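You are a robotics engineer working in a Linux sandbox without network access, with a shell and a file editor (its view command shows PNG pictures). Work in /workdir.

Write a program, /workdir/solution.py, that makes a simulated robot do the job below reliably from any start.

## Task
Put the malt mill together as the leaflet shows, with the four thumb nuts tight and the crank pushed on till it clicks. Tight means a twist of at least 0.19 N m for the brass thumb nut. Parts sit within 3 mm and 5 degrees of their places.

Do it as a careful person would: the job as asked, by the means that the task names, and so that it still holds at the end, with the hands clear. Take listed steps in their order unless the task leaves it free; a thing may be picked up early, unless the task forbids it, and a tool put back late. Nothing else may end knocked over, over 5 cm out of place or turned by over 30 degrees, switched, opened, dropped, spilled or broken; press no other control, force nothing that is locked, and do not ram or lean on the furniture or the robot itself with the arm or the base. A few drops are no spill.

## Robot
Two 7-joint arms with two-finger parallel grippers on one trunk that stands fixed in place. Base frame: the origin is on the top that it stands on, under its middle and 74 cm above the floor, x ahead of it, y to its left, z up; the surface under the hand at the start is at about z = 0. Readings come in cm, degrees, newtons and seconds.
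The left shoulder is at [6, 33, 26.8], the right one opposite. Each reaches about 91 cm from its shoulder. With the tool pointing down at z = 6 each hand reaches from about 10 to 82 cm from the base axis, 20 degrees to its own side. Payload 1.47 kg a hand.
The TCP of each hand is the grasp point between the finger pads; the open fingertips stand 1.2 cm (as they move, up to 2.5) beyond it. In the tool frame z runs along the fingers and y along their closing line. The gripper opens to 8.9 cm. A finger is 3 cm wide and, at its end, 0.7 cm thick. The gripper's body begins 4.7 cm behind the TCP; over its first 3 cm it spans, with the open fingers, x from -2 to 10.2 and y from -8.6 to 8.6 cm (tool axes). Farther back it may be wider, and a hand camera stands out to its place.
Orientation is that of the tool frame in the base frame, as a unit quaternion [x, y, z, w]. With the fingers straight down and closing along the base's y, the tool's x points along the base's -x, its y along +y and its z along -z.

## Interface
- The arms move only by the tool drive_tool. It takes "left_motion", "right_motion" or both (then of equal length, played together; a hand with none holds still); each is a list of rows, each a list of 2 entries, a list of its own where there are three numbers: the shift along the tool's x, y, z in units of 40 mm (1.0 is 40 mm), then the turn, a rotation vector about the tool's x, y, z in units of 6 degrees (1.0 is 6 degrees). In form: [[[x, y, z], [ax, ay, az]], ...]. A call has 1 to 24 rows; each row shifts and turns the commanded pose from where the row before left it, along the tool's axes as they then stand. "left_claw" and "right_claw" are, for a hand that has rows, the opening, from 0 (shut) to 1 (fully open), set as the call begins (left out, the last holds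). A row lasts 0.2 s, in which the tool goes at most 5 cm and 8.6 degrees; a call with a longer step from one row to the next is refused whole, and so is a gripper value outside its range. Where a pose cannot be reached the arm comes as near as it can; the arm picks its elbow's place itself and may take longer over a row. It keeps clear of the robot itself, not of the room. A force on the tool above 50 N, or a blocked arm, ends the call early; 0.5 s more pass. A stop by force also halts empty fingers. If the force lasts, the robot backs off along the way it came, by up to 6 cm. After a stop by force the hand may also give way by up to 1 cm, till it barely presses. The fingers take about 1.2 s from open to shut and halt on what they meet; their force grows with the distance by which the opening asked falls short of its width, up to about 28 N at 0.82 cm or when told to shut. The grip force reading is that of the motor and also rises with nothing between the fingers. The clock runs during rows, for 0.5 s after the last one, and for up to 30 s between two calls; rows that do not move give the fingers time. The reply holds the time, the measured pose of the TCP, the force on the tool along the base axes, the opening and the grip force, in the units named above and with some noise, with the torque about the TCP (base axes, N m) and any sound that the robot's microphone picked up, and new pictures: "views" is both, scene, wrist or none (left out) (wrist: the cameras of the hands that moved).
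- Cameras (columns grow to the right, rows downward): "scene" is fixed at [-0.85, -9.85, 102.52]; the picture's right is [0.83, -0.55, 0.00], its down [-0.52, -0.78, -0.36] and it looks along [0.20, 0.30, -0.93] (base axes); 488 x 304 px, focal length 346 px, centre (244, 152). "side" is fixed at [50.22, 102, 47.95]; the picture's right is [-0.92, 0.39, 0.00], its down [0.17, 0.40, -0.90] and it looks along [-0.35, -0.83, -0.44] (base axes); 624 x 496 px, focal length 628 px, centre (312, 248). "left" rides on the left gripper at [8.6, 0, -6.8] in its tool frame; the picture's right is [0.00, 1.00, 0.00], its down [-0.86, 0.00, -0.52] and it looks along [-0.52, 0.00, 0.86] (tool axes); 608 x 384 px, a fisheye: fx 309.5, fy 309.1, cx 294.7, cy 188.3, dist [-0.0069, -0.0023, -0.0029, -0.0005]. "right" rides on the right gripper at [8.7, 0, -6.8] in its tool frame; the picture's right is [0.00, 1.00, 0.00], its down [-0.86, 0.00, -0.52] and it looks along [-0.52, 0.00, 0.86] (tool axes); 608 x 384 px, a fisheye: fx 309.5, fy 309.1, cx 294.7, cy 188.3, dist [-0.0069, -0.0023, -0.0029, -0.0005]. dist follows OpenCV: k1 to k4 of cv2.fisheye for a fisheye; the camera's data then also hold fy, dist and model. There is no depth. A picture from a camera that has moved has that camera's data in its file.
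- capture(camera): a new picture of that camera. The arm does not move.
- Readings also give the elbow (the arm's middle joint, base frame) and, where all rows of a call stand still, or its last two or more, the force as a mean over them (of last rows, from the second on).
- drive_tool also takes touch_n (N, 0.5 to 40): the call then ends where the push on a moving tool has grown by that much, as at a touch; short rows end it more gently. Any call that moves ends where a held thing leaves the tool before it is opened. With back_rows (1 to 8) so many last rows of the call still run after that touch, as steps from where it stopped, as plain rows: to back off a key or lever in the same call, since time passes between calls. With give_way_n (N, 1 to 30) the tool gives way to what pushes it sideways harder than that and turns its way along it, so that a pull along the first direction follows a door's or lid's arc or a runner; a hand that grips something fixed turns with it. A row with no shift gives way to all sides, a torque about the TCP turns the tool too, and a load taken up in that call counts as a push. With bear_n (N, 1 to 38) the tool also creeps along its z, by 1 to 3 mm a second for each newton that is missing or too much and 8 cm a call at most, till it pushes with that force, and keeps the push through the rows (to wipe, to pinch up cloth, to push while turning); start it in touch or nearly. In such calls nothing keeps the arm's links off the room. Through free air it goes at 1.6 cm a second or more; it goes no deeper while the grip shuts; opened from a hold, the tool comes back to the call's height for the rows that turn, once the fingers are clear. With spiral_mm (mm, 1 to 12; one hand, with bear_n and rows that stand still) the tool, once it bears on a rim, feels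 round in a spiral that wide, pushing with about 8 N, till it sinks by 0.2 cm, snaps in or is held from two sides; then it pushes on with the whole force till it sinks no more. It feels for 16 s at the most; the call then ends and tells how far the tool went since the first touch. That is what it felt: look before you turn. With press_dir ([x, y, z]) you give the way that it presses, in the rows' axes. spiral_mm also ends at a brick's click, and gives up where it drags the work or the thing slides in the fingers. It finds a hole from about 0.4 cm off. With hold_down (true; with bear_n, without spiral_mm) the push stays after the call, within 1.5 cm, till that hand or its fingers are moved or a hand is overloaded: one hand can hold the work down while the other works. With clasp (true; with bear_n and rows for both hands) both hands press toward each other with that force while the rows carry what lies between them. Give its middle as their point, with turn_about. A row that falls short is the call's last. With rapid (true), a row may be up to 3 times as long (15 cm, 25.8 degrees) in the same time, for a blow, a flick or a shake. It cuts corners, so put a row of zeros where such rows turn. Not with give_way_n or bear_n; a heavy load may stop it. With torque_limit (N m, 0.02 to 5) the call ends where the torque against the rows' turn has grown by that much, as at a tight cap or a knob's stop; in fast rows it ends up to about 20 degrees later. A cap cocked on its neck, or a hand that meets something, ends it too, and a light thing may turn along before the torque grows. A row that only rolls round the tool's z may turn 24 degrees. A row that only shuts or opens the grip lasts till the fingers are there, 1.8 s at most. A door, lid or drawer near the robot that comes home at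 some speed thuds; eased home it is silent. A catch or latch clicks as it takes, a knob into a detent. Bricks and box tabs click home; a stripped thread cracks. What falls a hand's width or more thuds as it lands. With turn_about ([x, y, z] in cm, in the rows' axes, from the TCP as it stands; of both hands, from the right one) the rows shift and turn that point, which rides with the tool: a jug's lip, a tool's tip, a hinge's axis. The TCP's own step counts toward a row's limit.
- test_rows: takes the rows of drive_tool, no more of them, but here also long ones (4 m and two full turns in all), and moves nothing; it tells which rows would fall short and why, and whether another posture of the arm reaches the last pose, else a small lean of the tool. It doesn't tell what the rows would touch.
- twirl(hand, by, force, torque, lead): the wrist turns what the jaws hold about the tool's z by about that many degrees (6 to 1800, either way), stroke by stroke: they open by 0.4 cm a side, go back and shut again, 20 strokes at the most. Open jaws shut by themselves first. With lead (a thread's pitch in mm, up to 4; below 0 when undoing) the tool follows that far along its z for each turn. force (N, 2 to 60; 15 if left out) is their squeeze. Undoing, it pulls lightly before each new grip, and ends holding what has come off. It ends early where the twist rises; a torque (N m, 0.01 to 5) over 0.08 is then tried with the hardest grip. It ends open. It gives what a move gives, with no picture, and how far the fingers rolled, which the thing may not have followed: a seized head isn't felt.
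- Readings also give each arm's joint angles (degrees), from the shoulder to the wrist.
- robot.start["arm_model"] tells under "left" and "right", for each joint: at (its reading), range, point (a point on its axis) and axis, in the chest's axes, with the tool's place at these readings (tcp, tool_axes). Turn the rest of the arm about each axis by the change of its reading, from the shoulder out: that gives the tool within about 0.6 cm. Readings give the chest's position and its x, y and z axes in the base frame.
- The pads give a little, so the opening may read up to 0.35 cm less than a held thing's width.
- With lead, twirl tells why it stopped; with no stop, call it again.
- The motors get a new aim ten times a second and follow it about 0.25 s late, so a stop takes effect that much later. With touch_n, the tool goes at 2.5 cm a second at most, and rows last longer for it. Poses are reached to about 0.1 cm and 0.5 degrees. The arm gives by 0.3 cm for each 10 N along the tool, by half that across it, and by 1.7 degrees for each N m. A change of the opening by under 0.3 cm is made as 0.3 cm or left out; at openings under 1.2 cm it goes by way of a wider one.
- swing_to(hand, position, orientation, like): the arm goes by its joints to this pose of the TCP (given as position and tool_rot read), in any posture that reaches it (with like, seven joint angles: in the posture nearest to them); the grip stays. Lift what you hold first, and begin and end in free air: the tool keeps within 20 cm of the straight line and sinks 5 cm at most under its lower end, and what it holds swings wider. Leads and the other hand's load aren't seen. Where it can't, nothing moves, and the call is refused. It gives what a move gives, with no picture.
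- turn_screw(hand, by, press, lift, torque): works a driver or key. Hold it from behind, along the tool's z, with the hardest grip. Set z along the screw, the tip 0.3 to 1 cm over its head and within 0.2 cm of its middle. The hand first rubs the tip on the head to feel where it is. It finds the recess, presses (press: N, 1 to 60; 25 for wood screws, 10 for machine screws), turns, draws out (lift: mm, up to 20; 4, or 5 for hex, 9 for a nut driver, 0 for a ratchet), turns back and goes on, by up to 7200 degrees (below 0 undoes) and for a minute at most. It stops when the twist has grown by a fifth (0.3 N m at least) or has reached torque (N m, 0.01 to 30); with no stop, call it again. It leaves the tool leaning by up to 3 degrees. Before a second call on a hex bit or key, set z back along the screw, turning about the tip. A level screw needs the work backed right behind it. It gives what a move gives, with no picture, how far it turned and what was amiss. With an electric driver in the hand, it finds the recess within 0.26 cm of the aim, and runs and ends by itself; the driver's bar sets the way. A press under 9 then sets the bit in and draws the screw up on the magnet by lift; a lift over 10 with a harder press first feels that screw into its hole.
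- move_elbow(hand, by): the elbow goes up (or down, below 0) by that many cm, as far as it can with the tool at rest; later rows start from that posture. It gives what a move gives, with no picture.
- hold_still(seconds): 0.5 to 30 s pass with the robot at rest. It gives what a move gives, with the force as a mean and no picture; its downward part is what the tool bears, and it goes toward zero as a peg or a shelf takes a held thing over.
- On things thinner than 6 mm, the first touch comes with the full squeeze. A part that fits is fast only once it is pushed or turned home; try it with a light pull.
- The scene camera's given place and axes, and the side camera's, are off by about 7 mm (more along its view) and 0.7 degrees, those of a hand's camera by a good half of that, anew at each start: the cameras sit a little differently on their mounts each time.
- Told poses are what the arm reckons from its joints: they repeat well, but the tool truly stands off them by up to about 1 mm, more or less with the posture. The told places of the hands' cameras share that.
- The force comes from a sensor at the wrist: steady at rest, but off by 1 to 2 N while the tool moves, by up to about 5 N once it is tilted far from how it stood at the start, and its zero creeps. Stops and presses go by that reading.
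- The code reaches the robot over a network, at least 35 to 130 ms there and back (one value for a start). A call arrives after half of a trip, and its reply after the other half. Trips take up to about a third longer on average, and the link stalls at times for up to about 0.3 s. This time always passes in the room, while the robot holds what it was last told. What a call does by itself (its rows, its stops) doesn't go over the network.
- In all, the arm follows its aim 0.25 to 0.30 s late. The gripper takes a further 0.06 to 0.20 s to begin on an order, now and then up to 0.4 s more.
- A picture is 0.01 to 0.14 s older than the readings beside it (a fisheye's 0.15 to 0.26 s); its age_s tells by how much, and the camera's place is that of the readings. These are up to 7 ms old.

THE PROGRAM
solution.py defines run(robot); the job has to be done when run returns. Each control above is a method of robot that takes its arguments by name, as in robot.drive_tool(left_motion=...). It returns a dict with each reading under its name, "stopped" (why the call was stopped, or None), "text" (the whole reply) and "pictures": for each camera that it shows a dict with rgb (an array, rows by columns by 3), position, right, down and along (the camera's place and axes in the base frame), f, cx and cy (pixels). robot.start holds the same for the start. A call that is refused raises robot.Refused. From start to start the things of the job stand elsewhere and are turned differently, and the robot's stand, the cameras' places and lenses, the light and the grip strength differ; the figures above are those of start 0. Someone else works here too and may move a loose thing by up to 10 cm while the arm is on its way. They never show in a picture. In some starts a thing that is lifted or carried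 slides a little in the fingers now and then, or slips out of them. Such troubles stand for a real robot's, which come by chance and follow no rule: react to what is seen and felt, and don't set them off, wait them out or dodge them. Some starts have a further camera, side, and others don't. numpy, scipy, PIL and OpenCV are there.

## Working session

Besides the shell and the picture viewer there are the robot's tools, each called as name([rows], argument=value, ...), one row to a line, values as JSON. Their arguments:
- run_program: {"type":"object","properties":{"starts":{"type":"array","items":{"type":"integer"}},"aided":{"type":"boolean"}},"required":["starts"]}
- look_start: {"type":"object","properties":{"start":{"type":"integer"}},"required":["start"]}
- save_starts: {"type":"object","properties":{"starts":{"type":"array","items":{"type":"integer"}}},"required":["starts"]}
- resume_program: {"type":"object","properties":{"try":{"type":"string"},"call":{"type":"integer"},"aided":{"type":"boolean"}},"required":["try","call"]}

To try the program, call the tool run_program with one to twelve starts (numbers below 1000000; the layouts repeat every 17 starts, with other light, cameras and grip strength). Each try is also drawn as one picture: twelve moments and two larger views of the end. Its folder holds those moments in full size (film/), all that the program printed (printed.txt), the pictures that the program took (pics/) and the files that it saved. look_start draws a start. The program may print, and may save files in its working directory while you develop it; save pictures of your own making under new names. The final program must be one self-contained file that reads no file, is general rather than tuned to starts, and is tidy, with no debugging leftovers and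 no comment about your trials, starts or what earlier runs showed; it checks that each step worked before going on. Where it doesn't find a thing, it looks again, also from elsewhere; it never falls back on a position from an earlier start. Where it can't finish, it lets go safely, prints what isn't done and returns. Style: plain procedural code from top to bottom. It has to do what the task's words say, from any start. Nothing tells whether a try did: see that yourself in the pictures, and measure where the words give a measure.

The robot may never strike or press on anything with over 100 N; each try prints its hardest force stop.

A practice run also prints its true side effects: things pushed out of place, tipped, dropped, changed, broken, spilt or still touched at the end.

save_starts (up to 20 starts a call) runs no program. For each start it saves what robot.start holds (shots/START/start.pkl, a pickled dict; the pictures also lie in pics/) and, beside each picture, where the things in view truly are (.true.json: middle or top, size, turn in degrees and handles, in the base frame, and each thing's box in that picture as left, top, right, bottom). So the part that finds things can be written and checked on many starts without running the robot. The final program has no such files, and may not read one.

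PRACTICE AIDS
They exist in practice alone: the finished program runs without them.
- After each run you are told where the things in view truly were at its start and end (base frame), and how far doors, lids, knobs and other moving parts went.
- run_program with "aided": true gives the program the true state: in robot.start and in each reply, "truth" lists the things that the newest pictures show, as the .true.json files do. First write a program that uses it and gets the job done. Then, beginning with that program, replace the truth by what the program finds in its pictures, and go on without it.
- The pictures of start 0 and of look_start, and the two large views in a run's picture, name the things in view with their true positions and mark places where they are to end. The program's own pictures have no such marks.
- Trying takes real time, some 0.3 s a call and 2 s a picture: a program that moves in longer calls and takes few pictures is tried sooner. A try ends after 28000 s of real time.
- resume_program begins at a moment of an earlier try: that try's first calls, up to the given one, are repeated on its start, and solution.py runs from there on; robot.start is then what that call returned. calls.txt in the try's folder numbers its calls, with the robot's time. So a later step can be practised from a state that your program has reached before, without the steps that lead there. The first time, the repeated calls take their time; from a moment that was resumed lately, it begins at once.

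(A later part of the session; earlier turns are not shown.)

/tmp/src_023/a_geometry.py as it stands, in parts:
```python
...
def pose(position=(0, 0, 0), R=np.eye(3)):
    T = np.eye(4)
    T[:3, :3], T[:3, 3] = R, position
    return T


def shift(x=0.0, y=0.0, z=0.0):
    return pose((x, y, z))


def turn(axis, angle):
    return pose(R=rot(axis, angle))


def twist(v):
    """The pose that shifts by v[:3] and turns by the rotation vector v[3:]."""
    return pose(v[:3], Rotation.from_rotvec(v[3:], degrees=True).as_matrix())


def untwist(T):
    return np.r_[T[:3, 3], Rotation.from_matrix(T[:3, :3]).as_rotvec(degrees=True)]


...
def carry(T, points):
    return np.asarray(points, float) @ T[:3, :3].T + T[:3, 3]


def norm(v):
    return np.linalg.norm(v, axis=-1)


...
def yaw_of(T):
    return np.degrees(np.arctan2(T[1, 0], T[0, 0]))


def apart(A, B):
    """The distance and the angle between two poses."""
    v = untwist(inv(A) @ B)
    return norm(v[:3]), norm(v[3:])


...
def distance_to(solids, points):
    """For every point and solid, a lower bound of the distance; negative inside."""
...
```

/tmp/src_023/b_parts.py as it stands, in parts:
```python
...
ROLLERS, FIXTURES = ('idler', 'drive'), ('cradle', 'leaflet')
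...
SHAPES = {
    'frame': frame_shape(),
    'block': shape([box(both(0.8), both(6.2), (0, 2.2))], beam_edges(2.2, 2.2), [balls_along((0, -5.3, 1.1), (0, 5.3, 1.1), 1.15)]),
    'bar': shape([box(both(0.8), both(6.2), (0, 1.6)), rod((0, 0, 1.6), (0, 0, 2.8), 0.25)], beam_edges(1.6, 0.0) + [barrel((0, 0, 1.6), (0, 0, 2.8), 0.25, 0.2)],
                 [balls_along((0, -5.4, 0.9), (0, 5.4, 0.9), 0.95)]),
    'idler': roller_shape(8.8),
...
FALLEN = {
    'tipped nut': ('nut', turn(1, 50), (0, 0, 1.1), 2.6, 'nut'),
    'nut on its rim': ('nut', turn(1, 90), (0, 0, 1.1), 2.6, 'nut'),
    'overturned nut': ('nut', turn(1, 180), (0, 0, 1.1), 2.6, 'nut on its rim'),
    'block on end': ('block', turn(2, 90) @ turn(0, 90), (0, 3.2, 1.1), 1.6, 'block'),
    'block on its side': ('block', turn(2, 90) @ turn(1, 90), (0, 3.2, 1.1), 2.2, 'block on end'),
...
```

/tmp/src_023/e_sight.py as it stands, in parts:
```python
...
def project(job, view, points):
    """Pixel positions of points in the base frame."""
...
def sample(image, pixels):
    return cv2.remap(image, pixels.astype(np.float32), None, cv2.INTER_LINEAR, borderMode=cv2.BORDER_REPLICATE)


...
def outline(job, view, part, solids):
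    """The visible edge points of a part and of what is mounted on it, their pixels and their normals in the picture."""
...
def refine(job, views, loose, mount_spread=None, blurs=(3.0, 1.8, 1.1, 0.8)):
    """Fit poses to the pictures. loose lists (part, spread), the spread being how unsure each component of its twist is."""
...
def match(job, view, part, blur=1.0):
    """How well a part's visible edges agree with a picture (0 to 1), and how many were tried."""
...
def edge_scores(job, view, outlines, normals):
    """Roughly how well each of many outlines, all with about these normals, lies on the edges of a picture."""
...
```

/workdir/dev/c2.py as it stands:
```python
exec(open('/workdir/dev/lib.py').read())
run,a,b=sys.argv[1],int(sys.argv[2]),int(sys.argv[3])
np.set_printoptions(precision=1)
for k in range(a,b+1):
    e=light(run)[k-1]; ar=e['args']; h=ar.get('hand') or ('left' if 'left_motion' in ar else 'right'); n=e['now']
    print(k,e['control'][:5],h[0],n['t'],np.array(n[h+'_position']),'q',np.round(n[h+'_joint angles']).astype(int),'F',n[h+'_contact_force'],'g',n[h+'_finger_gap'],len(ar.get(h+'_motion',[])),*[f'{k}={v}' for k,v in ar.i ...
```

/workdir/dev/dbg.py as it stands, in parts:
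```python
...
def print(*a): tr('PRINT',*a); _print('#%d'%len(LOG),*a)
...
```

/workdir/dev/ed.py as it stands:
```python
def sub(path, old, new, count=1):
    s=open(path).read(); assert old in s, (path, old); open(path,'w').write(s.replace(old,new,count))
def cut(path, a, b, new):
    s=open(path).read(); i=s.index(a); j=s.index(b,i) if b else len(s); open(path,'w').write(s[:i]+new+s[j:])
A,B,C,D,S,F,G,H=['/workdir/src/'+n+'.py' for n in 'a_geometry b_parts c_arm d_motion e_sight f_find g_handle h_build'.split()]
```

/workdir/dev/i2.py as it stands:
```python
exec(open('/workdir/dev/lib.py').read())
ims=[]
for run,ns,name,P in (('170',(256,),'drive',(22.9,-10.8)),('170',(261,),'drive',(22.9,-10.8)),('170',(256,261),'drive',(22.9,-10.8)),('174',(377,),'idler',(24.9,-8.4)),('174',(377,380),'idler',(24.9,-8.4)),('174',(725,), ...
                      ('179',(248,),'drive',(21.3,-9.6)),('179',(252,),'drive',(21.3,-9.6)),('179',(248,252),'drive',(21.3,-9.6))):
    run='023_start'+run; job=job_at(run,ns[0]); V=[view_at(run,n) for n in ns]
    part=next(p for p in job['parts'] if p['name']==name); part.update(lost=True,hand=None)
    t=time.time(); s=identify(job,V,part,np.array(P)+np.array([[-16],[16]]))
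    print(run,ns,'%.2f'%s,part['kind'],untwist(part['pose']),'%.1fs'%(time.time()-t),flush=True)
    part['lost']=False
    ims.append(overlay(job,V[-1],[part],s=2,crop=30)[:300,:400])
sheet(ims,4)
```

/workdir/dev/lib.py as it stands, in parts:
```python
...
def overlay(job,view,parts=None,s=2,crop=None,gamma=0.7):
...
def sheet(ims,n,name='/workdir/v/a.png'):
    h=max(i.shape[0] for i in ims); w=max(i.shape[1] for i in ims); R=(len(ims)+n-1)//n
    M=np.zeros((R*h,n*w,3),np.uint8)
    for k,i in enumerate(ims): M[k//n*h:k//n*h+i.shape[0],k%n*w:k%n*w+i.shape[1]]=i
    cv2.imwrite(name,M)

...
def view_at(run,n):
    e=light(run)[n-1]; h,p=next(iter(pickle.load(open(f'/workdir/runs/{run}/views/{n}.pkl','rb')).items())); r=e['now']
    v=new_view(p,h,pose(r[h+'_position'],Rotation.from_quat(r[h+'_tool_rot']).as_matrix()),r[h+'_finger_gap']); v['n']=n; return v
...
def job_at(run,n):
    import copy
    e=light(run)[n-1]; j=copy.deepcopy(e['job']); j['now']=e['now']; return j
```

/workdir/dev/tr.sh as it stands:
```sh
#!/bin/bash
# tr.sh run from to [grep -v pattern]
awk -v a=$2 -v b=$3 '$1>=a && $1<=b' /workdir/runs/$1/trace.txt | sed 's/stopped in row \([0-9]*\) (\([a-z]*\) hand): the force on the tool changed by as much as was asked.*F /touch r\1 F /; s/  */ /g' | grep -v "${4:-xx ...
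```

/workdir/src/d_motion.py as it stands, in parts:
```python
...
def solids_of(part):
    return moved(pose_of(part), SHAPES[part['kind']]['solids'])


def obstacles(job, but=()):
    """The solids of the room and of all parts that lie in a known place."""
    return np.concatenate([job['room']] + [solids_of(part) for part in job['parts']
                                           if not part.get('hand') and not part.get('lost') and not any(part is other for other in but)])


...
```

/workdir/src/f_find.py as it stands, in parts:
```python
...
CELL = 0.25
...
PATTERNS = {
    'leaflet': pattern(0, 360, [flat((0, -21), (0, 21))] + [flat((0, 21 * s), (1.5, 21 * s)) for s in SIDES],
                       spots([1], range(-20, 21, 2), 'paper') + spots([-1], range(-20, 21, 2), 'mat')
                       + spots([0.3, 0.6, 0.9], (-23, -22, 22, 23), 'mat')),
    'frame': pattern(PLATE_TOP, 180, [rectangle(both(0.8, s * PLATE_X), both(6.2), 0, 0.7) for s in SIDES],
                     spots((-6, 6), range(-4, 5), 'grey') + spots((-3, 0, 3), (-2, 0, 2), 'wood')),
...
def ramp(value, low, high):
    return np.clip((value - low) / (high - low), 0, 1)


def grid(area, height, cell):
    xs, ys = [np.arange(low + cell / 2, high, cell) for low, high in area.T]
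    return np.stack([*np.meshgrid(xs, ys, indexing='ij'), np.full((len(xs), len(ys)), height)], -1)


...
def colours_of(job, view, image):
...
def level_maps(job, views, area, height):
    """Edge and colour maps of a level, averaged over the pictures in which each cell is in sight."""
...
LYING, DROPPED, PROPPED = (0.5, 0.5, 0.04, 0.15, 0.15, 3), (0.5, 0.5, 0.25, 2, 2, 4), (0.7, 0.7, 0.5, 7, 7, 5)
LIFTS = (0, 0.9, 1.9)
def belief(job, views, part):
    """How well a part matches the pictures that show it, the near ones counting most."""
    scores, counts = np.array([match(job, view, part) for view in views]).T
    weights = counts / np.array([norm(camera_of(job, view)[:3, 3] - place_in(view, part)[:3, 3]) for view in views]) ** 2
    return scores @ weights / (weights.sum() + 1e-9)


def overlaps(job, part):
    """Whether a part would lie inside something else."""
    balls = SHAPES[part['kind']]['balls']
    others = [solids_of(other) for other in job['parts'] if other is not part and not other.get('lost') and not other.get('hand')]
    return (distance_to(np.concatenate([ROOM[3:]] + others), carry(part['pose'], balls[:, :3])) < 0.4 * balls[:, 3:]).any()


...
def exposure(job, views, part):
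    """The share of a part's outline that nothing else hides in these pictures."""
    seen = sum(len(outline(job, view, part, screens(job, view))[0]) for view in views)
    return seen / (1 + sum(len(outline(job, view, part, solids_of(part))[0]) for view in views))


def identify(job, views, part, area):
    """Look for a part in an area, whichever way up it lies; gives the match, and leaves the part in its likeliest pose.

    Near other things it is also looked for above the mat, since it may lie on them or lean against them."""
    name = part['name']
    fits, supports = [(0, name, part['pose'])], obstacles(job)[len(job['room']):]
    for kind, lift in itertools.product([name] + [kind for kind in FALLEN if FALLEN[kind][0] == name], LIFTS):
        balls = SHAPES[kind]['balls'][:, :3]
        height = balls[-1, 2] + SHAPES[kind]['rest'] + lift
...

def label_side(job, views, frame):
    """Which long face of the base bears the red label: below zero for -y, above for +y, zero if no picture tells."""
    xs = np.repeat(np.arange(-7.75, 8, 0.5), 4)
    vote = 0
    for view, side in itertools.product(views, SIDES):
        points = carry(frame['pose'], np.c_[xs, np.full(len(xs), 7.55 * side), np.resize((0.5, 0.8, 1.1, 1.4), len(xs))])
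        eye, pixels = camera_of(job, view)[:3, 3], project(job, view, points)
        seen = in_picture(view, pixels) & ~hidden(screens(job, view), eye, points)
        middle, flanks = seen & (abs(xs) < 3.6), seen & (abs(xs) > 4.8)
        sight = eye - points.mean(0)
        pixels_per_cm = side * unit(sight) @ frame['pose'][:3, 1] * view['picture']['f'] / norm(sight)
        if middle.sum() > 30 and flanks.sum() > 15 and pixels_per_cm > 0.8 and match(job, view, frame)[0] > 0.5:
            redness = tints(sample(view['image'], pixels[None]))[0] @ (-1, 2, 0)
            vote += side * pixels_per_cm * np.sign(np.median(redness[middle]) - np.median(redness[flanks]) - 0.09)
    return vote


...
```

View /workdir/v/a.png

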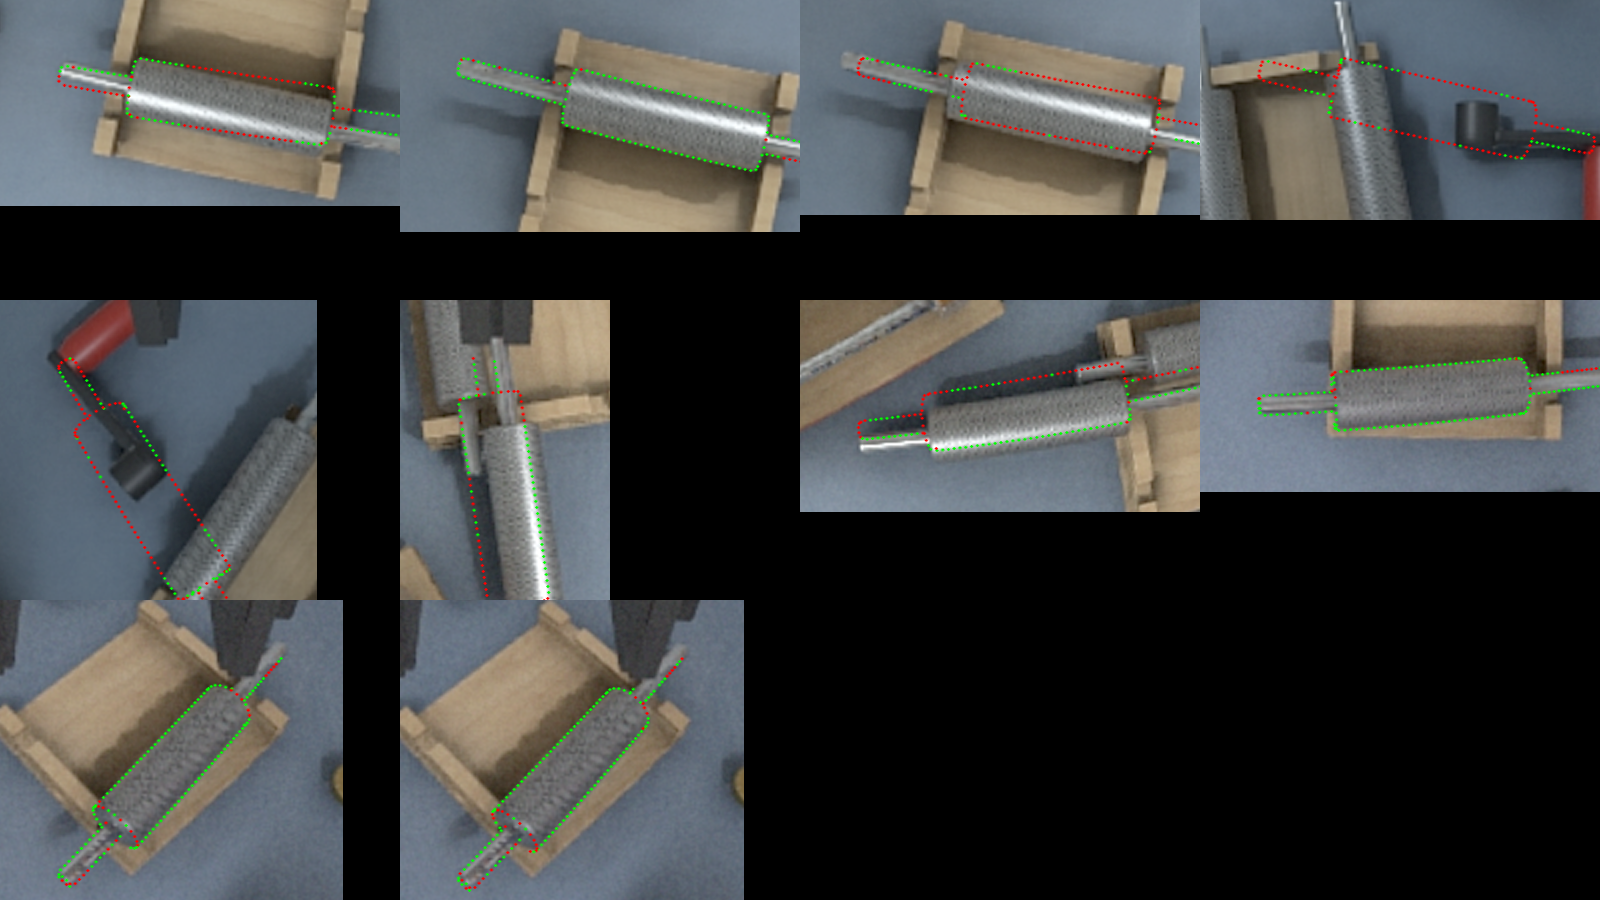

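```bash
cd /workdir && cat > /tmp/e.py <<'E'
exec(open('/workdir/dev/ed.py').read())
cut(F,"def identify(","def label_side",'''def guesses(job, views, part, area, lift):
    """(score, pose) for each yaw of a part that lies as it does now, at a height above the mat."""
    own, colours = SHAPES[part['kind']], {spot[2] for spot in PATTERNS[part['name']]['colours']} - {'mat'}
    balls = own['balls'][:, :3]
    height = balls[-1, 2] + own['rest'] + lift
    spots = grid(area, height, CELL)[level_maps(job, views, area, height)[PATTERNS[part['name']]['colours'][0][2]] > 0.4]
    if lift:
        supports = obstacles(job)[len(job['room']):]
        spots = spots[distance_to(supports, spots * (1, 1, 0) + (0, 0, lift / 2)).min(1) < norm(balls - balls[-1]).max() + 1]
    spots = np.random.default_rng(0).permutation(spots[spots[:, 1] < job['mat end'] + 3])[:1500]
    if not len(spots):
        return []
    painted = [np.max([layer for name, layer in colours_of(job, view, view['image']).items() if name in colours], 0).astype(np.float32) for view in views]
    middle, rated = np.median(spots, 0), []
    offsets = (spots - middle)[:, None]
    for yaw in range(0, 1 if part['kind'] in ('nut', 'overturned nut') else 360, 10 if part['name'] == 'nut' else 5):
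        part['pose'], scores = shift(*middle) @ turn(2, yaw) @ shift(*-balls[-1]), 0
        for view, paint in zip(views, painted):
            points, _, normals = outline(job, view, part, solids_of(part))
            some = slice(None, None, len(points) // 120 + 1)
            colour = sample(paint, project(job, view, carry(part['pose'], balls[::len(balls) // 16 + 1]) + offsets)).mean(1)
            scores = scores + edge_scores(job, view, points[some] + offsets, normals[some]) * (colour + 0.3)
        rated.append((scores.max(), shift(*offsets[scores.argmax(), 0]) @ part['pose']))
    return rated


def identify(job, views, part, area):
    """Look for a lost part in an area, whichever way up it lies; gives the match, and leaves the part in its likeliest pose.

    Near other things it is also looked for above the mat, since it may lie on them or lean against them."""
    name = part['name']
    fits = [(0, name, part['pose'])]
    for part['kind'], lift in itertools.product([name] + [kind for kind in FALLEN if FALLEN[kind][0] == name], LIFTS):
        rated = sorted(guesses(job, views, part, area, lift), key=lambda guess: -guess[0])
        for _ in range(4):
            if not rated:
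                break
            T = rated[0][1]
            part.update(pose=T, lost=False)
            refine(job, views, [(part, PROPPED if lift else DROPPED)])
            credit = ramp(exposure(job, views, part), 0.2, 0.6) * (not overlaps(job, part)) * (0.95 if lift else 1)
            fits.append((credit * belief(job, views, part), part['kind'], part['pose']))
            part['lost'] = True
            rated = [guess for guess in rated if apart(guess[1], T)[1] > 25]
    score, part['kind'], part['pose'] = max(fits, key=lambda fit: fit[0])
    return score


''')
E
python3 /tmp/e.py; python3 dev/i2.py
```

```text
023_start170 (256,) 0.11 drive [ 41.224 -17.298   1.502   0.079  -0.074 171.792] 3.0s
023_start170 (261,) 0.75 drive [  23.23    -9.79     2.7     -1.619    0.438 -103.66 ] 2.4s
023_start170 (256, 261) 0.27 drive [  5.897 -23.43    3.582   0.081   0.765 -42.271] 4.9s
023_start174 (377,) 0.00 idler [ 25.684  -8.033   1.5     0.      0.    100.714] 3.0s
023_start174 (377, 380) 0.31 idler [  42.396   10.87     3.988    6.323    1.099 -120.807] 5.9s
023_start174 (725,) 0.66 drive [ 20.988   2.825   2.088  -4.951  -7.288 -81.597] 3.2s
023_start174 (725, 727) 0.65 drive [ 20.975   2.81    1.908  -3.91   -7.198 -81.58 ] 6.5s
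023_start179 (248,) 0.69 drive [ 21.216  -8.361   3.215   2.779   2.074 -86.033] 2.9s
023_start179 (252,) 0.66 drive [ 21.165  -8.515   3.22    3.346   3.131 -86.186] 3.0s
023_start179 (248, 252) 0.65 drive [ 21.202  -8.418   3.105   2.938   2.445 -86.115] 5.7s
```

```bash
cd /workdir && cat > dev/i3.py <<'E'
exec(open('/workdir/dev/lib.py').read())
ims=[]
for run,ns,name,T in (('170',(256,261),'drive',twist(np.array([23.23,-9.79,2.7,0,0,-103.66]))),('174',(377,380),'idler',twist(np.array([24.88,-8.32,2.22,0,0,100])))):
    run='023_start'+run; job=job_at(run,ns[0]); V=[view_at(run,n) for n in ns]
    part=next(p for p in job['parts'] if p['name']==name); part.update(lost=False,hand=None,pose=T)
    cr=next(p for p in job['parts'] if p['name']=='cradle'); print('cradle',untwist(cr['pose']), [match(job,v,cr) for v in V])
    refine(job,V,[(part,PROPPED)]); print(untwist(part['pose']),[match(job,v,part) for v in V],overlaps(job,part),exposure(job,V,part))
    for v in V:
        ims.append(overlay(job,v,[part,cr],s=2,crop=20)[:340,:400])
        g=colours_of(job,v,v['image'])['grey']; v2=dict(v,picture=dict(v['picture'],rgb=np.dstack([g*255]*3).astype(np.uint8))); ims.append(overlay(job,v2,[part,cr],s=2,crop=20)[:340,:400])
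    part['lost']=True
    for lift in LIFTS:
        r=sorted(guesses(job,V[:1],part,T[:2,3]+np.array([[-16],[16]]),lift),key=lambda g:-g[0])
        print(lift,[(round(float(s),2),P[:2,3].round(1),round(yaw_of(P))) for s,P in r[:4]])
sheet(ims,4)
E
python3 dev/i3.py
```

```text
cradle [ 25.351 -10.061   0.075  -0.039   0.12   79.009] [(np.float64(0.7161853267063046), 236), (np.float64(0.42528524443565446), 235)]
[  23.133   -9.698    2.166    2.802    0.381 -103.315] [(np.float64(0.5847201384335763), 155), (np.float64(0.5813983877031345), 158)] True 0.978125
0 [(0.82, array([ 23.1, -10. ]), -105), (0.77, array([ 22.6, -11.3]), 75), (0.71, array([23.5, -9.9]), -100), (0.66, array([ 23.2, -11.2]), 80)]
0.9 [(0.84, array([23.1, -9.5]), -105), (0.75, array([23.5, -9.7]), -100), (0.75, array([ 22.6, -11.3]), 75), (0.65, array([23.7, -9.8]), -110)]
1.9 [(0.82, array([23.1, -9.7]), -105), (0.73, array([ 22.6, -11.1]), 75), (0.69, array([23.5, -9.4]), -100), (0.62, array([23.4, -9.7]), 80)]
cradle [21.429 -8.768  0.034  0.022 -0.02  99.873] [(np.float64(0.6482382198115215), 237), (np.float64(0.5719898497030598), 236)]
[24.821 -8.296  2.911  3.894  0.351 97.721] [(np.float64(0.3346185558461593), 138), (np.float64(0.3185771490828489), 145)] False 0.9964788732394366
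0 [(0.84, array([25.9, -7.9]), 100), (0.82, array([26.1, -8.2]), -80), (0.71, array([ 18.4, -11.2]), -85), (0.7, array([26.2, -7.9]), 105)]
0.9 [(0.86, array([25.9, -7.9]), 100), (0.85, array([26.1, -8.2]), -80), (0.72, array([25.7, -8.1]), 105), (0.7, array([ 18.8, -10.7]), 95)]
1.9 [(0.92, array([18.2, -9.4]), 100), (0.83, array([26.1, -8.2]), -80), (0.72, array([18.6, -9.2]), 95), (0.67, array([17.7, -9.7]), -85)]
```

View /workdir/v/a.png

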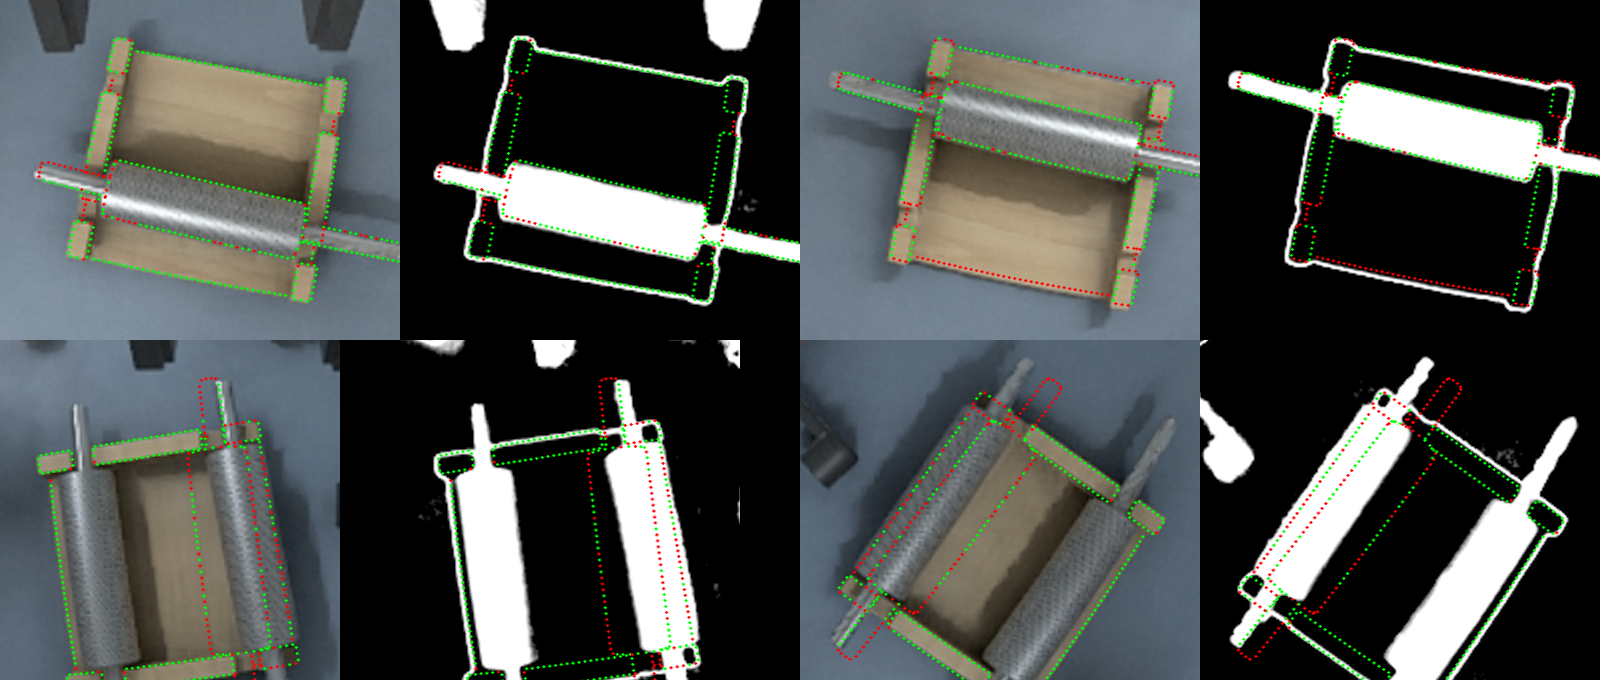

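```bash
cd /workdir && cat > /tmp/e.py <<'E'
exec(open('/workdir/dev/ed.py').read())
sub(F,'''    others = [solids_of(other) for other in job['parts'] if other is not part and not other.get('lost') and not other.get('hand')]
''','''    others = [solids_of(other) for other in job['parts'] if other is not part and not other.get('lost') and not other.get('hand')
              and not (other['kind'] == 'cradle' and part['kind'] in ROLLERS)]
''')
sub(F,'''    if lift:
        supports = obstacles(job)[len(job['room']):]
        spots = spots[distance_to(supports, spots * (1, 1, 0) + (0, 0, lift / 2)).min(1) < norm(balls - balls[-1]).max() + 1]
    spots = np.random.default_rng(0).permutation(spots[spots[:, 1] < job['mat end'] + 3])[:1500]
''','''    things = obstacles(job)[len(job['room']):]
    spots = spots[(distance_to(things, spots).min(1) > 0) & (spots[:, 1] < job['mat end'] + 3)]
    if lift:
        spots = spots[distance_to(things, spots * (1, 1, 0) + (0, 0, lift / 2)).min(1) < norm(balls - balls[-1]).max() + 1]
    spots = np.random.default_rng(0).permutation(spots)[:1500]
''')
E
python3 /tmp/e.py; python3 dev/i2.py; dev/tr.sh 023_start174 3159 3200 "text:" | head -14;  dev/tr.sh 023_start174 3695 3730 "text:" | head -8; dev/tr.sh 023_start174 3870 3885 "text:" | head -8
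```

```text
023_start170 (256,) 0.73 drive [  23.036   -9.603    2.651    2.135    0.127 -103.217] 2.6s
023_start170 (261,) 0.76 drive [  23.228   -9.79     2.647   -1.631    0.363 -103.648] 2.2s
023_start170 (256, 261) 0.59 drive [  23.156   -9.672    1.768   -0.065    0.022 -103.512] 4.6s
023_start174 (377,) 0.70 idler [ 26.015  -8.081   2.035   1.127  -0.619 100.944] 2.6s
023_start174 (377, 380) 0.69 idler [ 26.038  -8.159   2.374  -0.391  -0.259 -79.104] 5.5s
023_start174 (725,) 0.70 drive [ 20.965   2.82    1.632  -1.013  -1.361 -82.014] 2.9s
023_start174 (725, 727) 0.69 drive [ 20.962   2.803   1.747  -2.233  -3.021 -82.088] 6.1s
023_start179 (248,) 0.69 drive [ 21.216  -8.361   3.215   2.779   2.074 -86.033] 2.6s
023_start179 (252,) 0.66 drive [ 21.165  -8.515   3.22    3.346   3.131 -86.186] 2.9s
023_start179 (248, 252) 0.66 drive [ 21.249  -8.53    2.664   1.08    1.066 -86.419] 5.7s
3159 7607 DROP hopper [34.31 55.36 7.08]
3161 7610 PRINT Mishap: forced drop
3164 7614 identify 1 overturned hopper 0.40 [37.75 61.44 11.27] -27 5.0s
3164 7614 identify 1 drive 0.34 [44.2 66.35 1.59] -30 0.8s
3164 7614 identify 1 nut on its rim 0.50 [22.58 63.29 1.32] -88 0.2s
3169 7631 identify 2 nut on its rim 0.20 [19.78 62.68 1.4 ] -90 0.2s
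3171 7636 identify 1 hopper on its side 0.42 [34.21 59.75 2.64] 61 4.6s
3171 7636 identify 1 drive 0.26 [46.8 58.45 1.5 ] -111 0.7s
3171 7636 identify 1 nut on its rim 0.54 [42.69 58.93 1.29] -115 0.2s
3172 7643 STOP stopped (left hand): the force on the tool passed its limit at 50 N (the readings are from after the stop); th F [0.6, -1.5, 1.0] T [0.27, 0.25, 0.12]
3176 7650 identify 1 nut 0 [42.69 58.93 1.29] -115 0.0s
3178 7655 identify 1 hopper on its side 0.59 [35.15 59.06 2.75] 64 4.9s
3182 7668 identify 2 hopper on end 0.24 [44.88 57.85 7.1 ] 131 9.0s
3182 7668 identify 1 drive 0.35 [43.88 60.69 1.52] 60 0.7s
3695 9216 DROP crank [33.19 -2.92 9.59]
3697 9218 PRINT Mishap: forced drop
3703 9229 identify 1 overturned hopper 0.37 [38.65 62.48 9.96] -33 5.1s
3703 9229 identify 1 drive 0.32 [49.13 67.63 1.55] -90 0.8s
3703 9229 identify 1 crank 0 [33.87 -1.42 1.2 ] -77 0.0s
3703 9229 identify 1 nut on its rim 0.43 [49.97 63.32 1.31] -84 0.2s
3705 9237 identify 1 hopper on its side 0.45 [34.45 60.12 2.35] 56 5.1s
3705 9237 identify 1 drive 0.33 [49.09 66.7 1.51] -92 0.8s
3870 9697 identify 2 nut 0 [26.34 63.34 1.33] -90 0.0s
3872 9701 identify 1 hopper 0.20 [21.35 34.64 0.2 ] 107 4.9s
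3872 9701 identify 1 drive 0 [22.1 3.2 1.5] -73 0.5s
3872 9701 identify 1 crank 0 [30.21 10.17 1.2 ] -60 0.0s
3872 9701 identify 1 nut 0 [30.24 33.36 0. ] -148 0.3s
3874 9710 identify 1 hopper 0 [34.31 55.37 0. ] -25 4.8s
3874 9710 identify 1 drive 0.29 [23.44 22.75 1.46] 30 0.6s
3874 9710 identify 1 overturned crank 0.70 [39.98 -1.98 1.25] 143 0.3s
```

```bash
cd /workdir && for r in 170 174 179; do echo == $r; awk '$3=="identify" && $4==2' runs/023_start$r/trace.txt | sed 's/  */ /g; s/identify 2//' | awk '{k=$0; n=0; for(i=3;i<=NF;i++) if($i ~ /^0\.[0-9]+$/ && !n){n=$i}; if(n>0.44) print}' | cut -c1-70 | head -40; done | pr -2 -t -w 150
```

```text
== 170									    717 1647  drive 0.50 [24.96 -8.42 1.4 ] 100 1.9s
 65 139	 block 0.85 [20.54 33.4 0.01] 124 4.7s				    721 1659  idler 0.73 [24.88 -8.32 2.22] 100 1.9s
 108 207  block 0.87 [23.29 35.41 -0.01] 126 3.4s			   1105 2681  bar on its side 0.81 [36.85 34.15 0.81] -114 5.2s
 130 248  block 0.82 [23.82 35.87 -0.08] -55 4.4s			   1256 3072  bar on its side 0.50 [47.53 60.6 0.75] 2 4.4s
 134 264  block 0.58 [17.85 45.32 0.06] 85 2.4s				   1366 3383  bar on end 0.84 [ 36.99 -24.9 6.18] 156 5.7s
 155 299  block on its side 0.85 [26.62 36.28 0.76] 83 3.3s		   1468 3662  bar 0.47 [21.13 4.17 0.44] -173 5.9s
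 210 380  idler 0.70 [ 58.45 -14.83 1.49] 70 1.6s			   1516 3800  bar on its side 0.73 [48.18 8.26 0.78] 97 5.6s
 673 1491  bar 0.77 [38.02 33.61 -0. ] 91 8.0s				   1535 3852  bar 0.76 [ 40.01 -28.07 0.04] -158 4.0s
 777 1775  bar 0.79 [37.62 38.18 0.07] -101 6.6s			   1757 4445  bar on its side 0.52 [ 46.73 -52.18 0.79] -91 1.5s
 882 2064  bar 0.79 [38.02 38.05 0.09] 77 7.0s				   1776 4500  bar on its side 0.51 [35.5 60.5 0.57] 0 3.3s
1886 4267  nut 0.85 [17. 7.29 0. ] 1 0.6s				   1858 4727  bar on its side 0.46 [ 24.34 -16.47 1.2 ] 9 4.6s
2187 4964  nut on its rim 0.66 [17.56 7.43 1.2 ] 53 0.4s		   1895 4829  bar on its side 0.48 [36.47 60.55 0.5 ] -0 3.7s
2261 5123  nut on its rim 0.45 [24.48 -5.44 1.18] -26 0.5s		   1901 4847  bar on its side 0.48 [48.01 60.47 0.42] -0 5.0s
2272 5142  nut on its rim 0.45 [24.4 -5.51 1.23] -23 0.6s		   1914 4888  bar 0 [22.92 0.77 6.14] -172 5.4s
2299 5209  overturned nut 0.75 [16.38 10.16 1.62] 1 0.6s		   1982 5088  bar on end 0.79 [ 32.61 -24.98 6.29] -36 3.9s
2414 5423  nut 0.81 [15.99 -1. 0.02] 1 0.5s				   2039 5219  bar 0 [22.9 0.85 6.16] -172 5.2s
2447 5491  nut on its rim 0.52 [25.45 -6.75 1.24] -14 0.5s		   2082 5335  bar 0.83 [ 35.48 -24.93 -0.01] -171 4.6s
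2458 5515  nut 0.84 [10.07 17.01 0.03] 0 0.5s				   2168 5505  nut 0.86 [12.87 9.84 0.05] 1 0.5s
2913 6591  tipped nut 0.51 [24.49 17.48 0.6 ] 119 0.6s			   2284 5740  nut on its rim 0.50 [ 26.29 -12.17 1.23] 9 0.5s
2928 6627  tipped nut 0.46 [26.78 12.02 0.76] 28 0.7s			   2313 5798  nut 0.77 [43.17 22.22 0.04] -0 0.5s
2944 6661  nut on its rim 0.46 [37.56 11.7 1.4 ] 30 0.5s		   2400 5975  nut on its rim 0.52 [ 26.3 -12.22 1.33] 10 0.5s
3028 6876  overturned nut 0.70 [ 1.41 64.4 1.69] -0 0.6s		   2602 6377  nut 0.86 [29.53 35.1 0.04] 0 0.5s
3061 6942  drive 0.46 [26.54 17.99 2.08] 120 1.6s			   3067 7410  nut on its rim 0.51 [ 26.19 -11.52 1.27] 13 0.5s
3379 7722  tipped nut 0.64 [37.5 -5.44 0.04] -10 0.5s			   3769 9449  crank 0.69 [ 32.99 -11.03 1.24] -38 1.0s
3461 7918  nut on its rim 0.61 [ 32.08 -23.27 1.2 ] -133 0.4s		   4220 10847  nut on its rim 0.51 [ 26.2 -11.61 1.2 ] 10 0.6s
3497 7994  tipped nut 0.65 [37.35 -5.3 0.27] -10 0.5s			   == 179
3569 8156  nut 0.75 [ 37.12 -16.01 -0.07] -0 0.5s			    74 150  block 0.73 [12.09 12.44 0.02] -58 3.0s
3770 8618  nut 0.77 [ 38.66 -10.55 -0.06] 2 0.5s			    114 216  overturned block 0.78 [25.62 37.12 2.33] 3 2.6s
3962 9060  overturned nut 0.74 [ 41.01 -15.4 1.58] 2 0.5s		    146 284  block on end 0.75 [ 35.68 -28.66 6.24] 93 3.7s
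4051 9258  nut on its rim 0.46 [25.47 -6.81 1.14] -10 0.5s		    168 328  block 0.77 [ 32.71 -26.25 0.01] -42 3.0s
4069 9294  nut on its rim 0.65 [ 39.68 -22.25 1.2 ] 136 0.5s		    208 392  idler 0.59 [28.42 -9.6 2.09] 88 1.6s
4170 9510  nut 0.83 [ 37.02 -16.04 -0.01] -0 0.5s			    663 1510  bar on its side 0.49 [38.18 8.5 0.75] 31 5.6s
4324 9963  hopper on its side 0.79 [22.42 59.74 2.41] -110 10.5s	    772 1819  bar 0.74 [38.49 35.93 0.04] -68 7.4s
4365 10081  hopper on its side 0.76 [22.17 60.25 2.45] -107 10.8s	    881 2129  bar 0.77 [40.25 36.6 -0.11] -67 5.8s
4444 10299  hopper on its side 0.75 [22.5 60.34 2.4 ] -109 11.1s	   1745 4349  overturned nut 0.75 [34.47 -7.43 1.63] -0 0.5s
4521 10507  hopper on its side 0.72 [22.94 60.57 2.32] -111 11.4s	   1837 4555  nut 0.79 [36.73 -1.23 -0.02] -1 0.6s
4597 10721  hopper on its side 0.73 [22.77 61.04 2.43] -109 11.3s	   2023 4969  tipped nut 0.67 [44.14 35.23 0.72] 49 0.5s
4734 11164  crank 0.73 [36.86 -3.38 1.32] -99 1.3s			   2085 5092  nut on its rim 0.64 [36.82 -0.96 1.19] 25 0.5s
4753 11219  hopper 0.72 [ 2.7 -16.71 0.05] -71 12.5s			   2214 5369  nut 0.78 [ 39.97 -12.84 -0.03] 0 0.5s
== 174									   2330 5605  nut 0.81 [ 38.93 -16.54 0.02] 1 0.5s
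 74 160	 block on its side 0.81 [ 8.16 17.02 0.85] -21 3.8s		   2438 5833  nut 0.75 [ 41.62 -14.47 -0.02] 0 0.4s
 203 467  block on end 0.83 [ 34.05 -29.47 6.26] -22 2.0s		   2537 6033  hopper on its side 0.78 [33.87 42.85 3.57] 73 9.9s
 245 578  block on its side 0.85 [33.93 40.11 1.62] 129 3.5s		   2614 6247  hopper on its side 0.74 [34.19 42.26 3.7 ] 76 8.9s
 266 622  block on end 0.82 [27.88 41.1 6.23] 40 5.2s			   2689 6442  hopper 0.70 [30.86 48.33 0.15] -15 8.8s
 288 666  block 0.91 [ 38.48 -32.42 0.03] -21 3.9s			   2813 6704  crank 0.70 [42.43 -8.35 1.19] -92 1.1s
 336 754  block 0.89 [ 44.53 -22.07 0.03] 85 3.6s			   3184 7405  crank 0.72 [ 42.3 -10.7 1.2] -89 1.0s
```

```bash
cd /workdir && dev/tr.sh 023_start170 4324 4360 "text:" | cut -c1-150| head -12; dev/tr.sh 023_start179 2537 2690 "text:\|path\|identify 1" | cut -c1-150 | head -30; python3 dev/c2.py 023_start179 2595 2603
```

```text
4324 9963 identify 2 hopper on its side 0.79 [22.42 59.74 2.41] -110 10.5s
4324 9963 identify 1 drive 0 [22.99 -9.23 1.5 ] -101 0.8s
4328 9983 search frame 0.47 [28.78 15.4 0.03]
4328 9983 identify 1 drive 0 [22.99 -9.23 1.5 ] -101 0.6s
4332 9995 search frame 0.38 [28.86 15.26 0.01]
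4332 9995 identify 1 drive 0 [22.99 -9.23 1.5 ] -101 0.9s
4335 10004 search frame 0.98 [31.17 15.16 0. ]
4335 10004 identify 1 drive 0.25 [ 32.75 -17.59 1.53] 95 0.3s
4338 10012 identify 1 drive 0 [22.99 -9.23 1.5 ] -101 0.4s
4344 10022 identify 1 drive 0.24 [ -7.48 -10.72 1.52] -20 0.9s
4348 10028 identify 1 drive 0.20 [-5.24 61.54 1.54] 5 1.0s
4348 10028 plan plan_turning hopper on its side [22.42 59.74] None 0.0s
2537 6033 identify 2 hopper on its side 0.78 [33.87 42.85 3.57] 73 9.9s
2592 6186 plan plan_turning hopper on its side [33.87 42.85] ('left', 10, 'pitch 0', array([23.5, 48.5])) 1.4s
2597 6201 match take hopper on its side 0.75 428 [33.8 42.9 3.74] 73.1
2600 6204 match take hopper on its side 0.64 368 [33.79 42.9 3.65] 73.0
2602 6208 PRINT Mishap: the hopper on its side is not between the fingers
2614 6247 identify 2 hopper on its side 0.74 [34.19 42.26 3.7 ] 76 8.9s
2666 6388 plan plan_turning hopper on its side [34.19 42.26] ('left', 12, 'pitch 30', array([31. , 48.5])) 1.9s
2672 6405 match take hopper on its side 0.72 672 [34.09 42.39 3.61] 75.9
2675 6408 match take hopper on its side 0.73 596 [34.08 42.41 3.59] 76.0
2677 6412 took hopper on its side left 0.28 25.10
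2689 6442 identify 2 hopper 0.70 [30.86 48.33 0.15] -15 8.8s
2595 drive l 6196.6 [21.  73.7 32.6] q [-128   -8   55  105    6   85    2] F [-1.8, -1.5, 2.1] g 1.4 1 left_claw=0.15765765765765766 
2596 swing l 6200.2 [41.9 48.7 18.2] q [ -38  -18   12  145   13   44 -143] F [-1.6, -1.7, 2.1] g 1.4 0 
2597 drive l 6201.0 [41.9 48.7 18.2] q [ -38  -18   12  145   13   44 -142] F [-1.7, -1.6, 2.2] g 1.4 1 views=wrist 
2598 test_ l 6201.0 [41.9 48.7 18.2] q [ -38  -18   12  145   13   44 -142] F [-1.7, -1.6, 2.2] g 1.4 4 
2599 drive l 6203.6 [42.7 48.6 13.9] q [ -37  -12   13  148   13   35 -142] F [-1.6, -1.7, 2.6] g 1.4 9 touch_n=6 
2600 drive l 6204.4 [42.7 48.6 13.9] q [ -37  -12   13  148   13   35 -142] F [-1.8, -1.6, 2.7] g 1.4 1 views=wrist 
2601 drive l 6206.3 [43.1 48.7 11.3] q [ -37   -7   13  148   13   31 -142] F [-1.9, -1.7, 2.3] g 1.4 6 touch_n=6 
2602 drive l 6207.6 [43.1 48.8 11.3] q [ -37   -7   13  148   13   31 -142] F [-1.6, -1.1, 2.6] g 0.48 1 left_claw=0.0 
2603 drive l 6208.8 [43.1 48.7 11.4] q [ -37   -7   13  148   13   31 -142] F [-1.8, -1.5, 2.6] g 1.6 1 left_claw=0.17792792792792791 
```

```bash
cd /workdir && grep -n "not between" runs/023_start170/trace.txt | cut -c1-100; for n in $(grep "not between" runs/023_start170/trace.txt | awk '{print $1}'); do python3 dev/c2.py 023_start170 $n $n; done; dev/tr.sh 023_start179 881 960 "text:\|path\|identify 1" | cut -c1-150 | head -30
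```

```text
9894:4357 10060 PRINT Mishap: the hopper on its side is not between the fingers
10084:4436 10276 PRINT Mishap: the hopper on its side is not between the fingers
10271:4513 10490 PRINT Mishap: the hopper on its side is not between the fingers
10463:4589 10704 PRINT Mishap: the hopper on its side is not between the fingers
10648:4665 10912 PRINT Mishap: the hopper on its side is not between the fingers
4357 drive l 10059.5 [11.7 54.7  8.5] q [-74 -38  -2 176  -2  43  -4] F [-0.4, 0.1, -0.9] g 0.52 1 left_claw=0.0 
4436 drive l 10276.2 [27.7 49.8  8.8] q [-46 -24  10 165   7  40  30] F [-0.2, 0.2, -1.1] g 0.48 1 left_claw=0.0 
4513 drive l 10490.5 [27.7 49.7  8.5] q [ -43  -24    7  166    4   38 -149] F [-0.3, 0.2, -0.9] g 0.48 1 left_claw=0.0 
4589 drive l 10703.5 [12.1 55.7  8.6] q [-77 -35   3 173   3  42  -8] F [-0.6, 0.0, -0.9] g 0.48 1 left_claw=0.0 
4665 drive l 10911.7 [28.1 50.4  8.6] q [-48 -22  11 165   7  38  28] F [-0.5, 0.1, -0.6] g 0.52 1 left_claw=0.0 
 881 2129 identify 2 bar 0.77 [40.25 36.6 -0.11] -67 5.8s
 902 2191 plan plan_from bar [40.25 36.6 ] ('left', 20, 'pitch 0', array([26. , 20.3])) 0.6s
 905 2196 match take bar 0.81 178 [40.28 36.53 -0.06] 112.7
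 908 2200 match take bar 0.79 159 [40.28 36.51 -0. ] 112.7
 910 2203 took bar left 1.60 28.00
 915 2209 search bar 0.71 [-0.02 0.08 0.01 0.12 -1.18 0.31]
 915 2209 match sight_frame frame 0.63 578 [29.07 15.02 0.03] -59.4
 917 2212 search bar 0.76 [-0.01 0.08 -0. 0.19 -0.99 0.28]
 917 2212 match sight_frame frame 0.66 567 [29.07 15.05 0.05] -59.4
 919 2215 inserted [-0.01 0.02 1.21 0.06 0.01 -0.14] F [ 3.26 -2.74 -0.21] T [0.05, -0.14, -0.1]
 922 2219 match mount_part bar 0.71 202 off [ -5.91 -0.01 10.96 -1.08 0.01 -179.98]
 922 2219 STEP press_bar (-6.0, 0)
 925 2225 STOP touch r14 F [-1.1, -0.9, 0.2] T [0.15, -0.13, 0.01]
 925 2225 pressed z -0.03
 926 2226 STEP mount_part bar
 926 2226 plan plan_turning bar on end [ -0.5 -37.58] None 0.1s
 926 2226 PRINT Mishap: the bar cannot be taken where it lies
 939 2267 identify 2 bar on end 0.27 [19.74 -7.52 6.34] 9 4.9s
```

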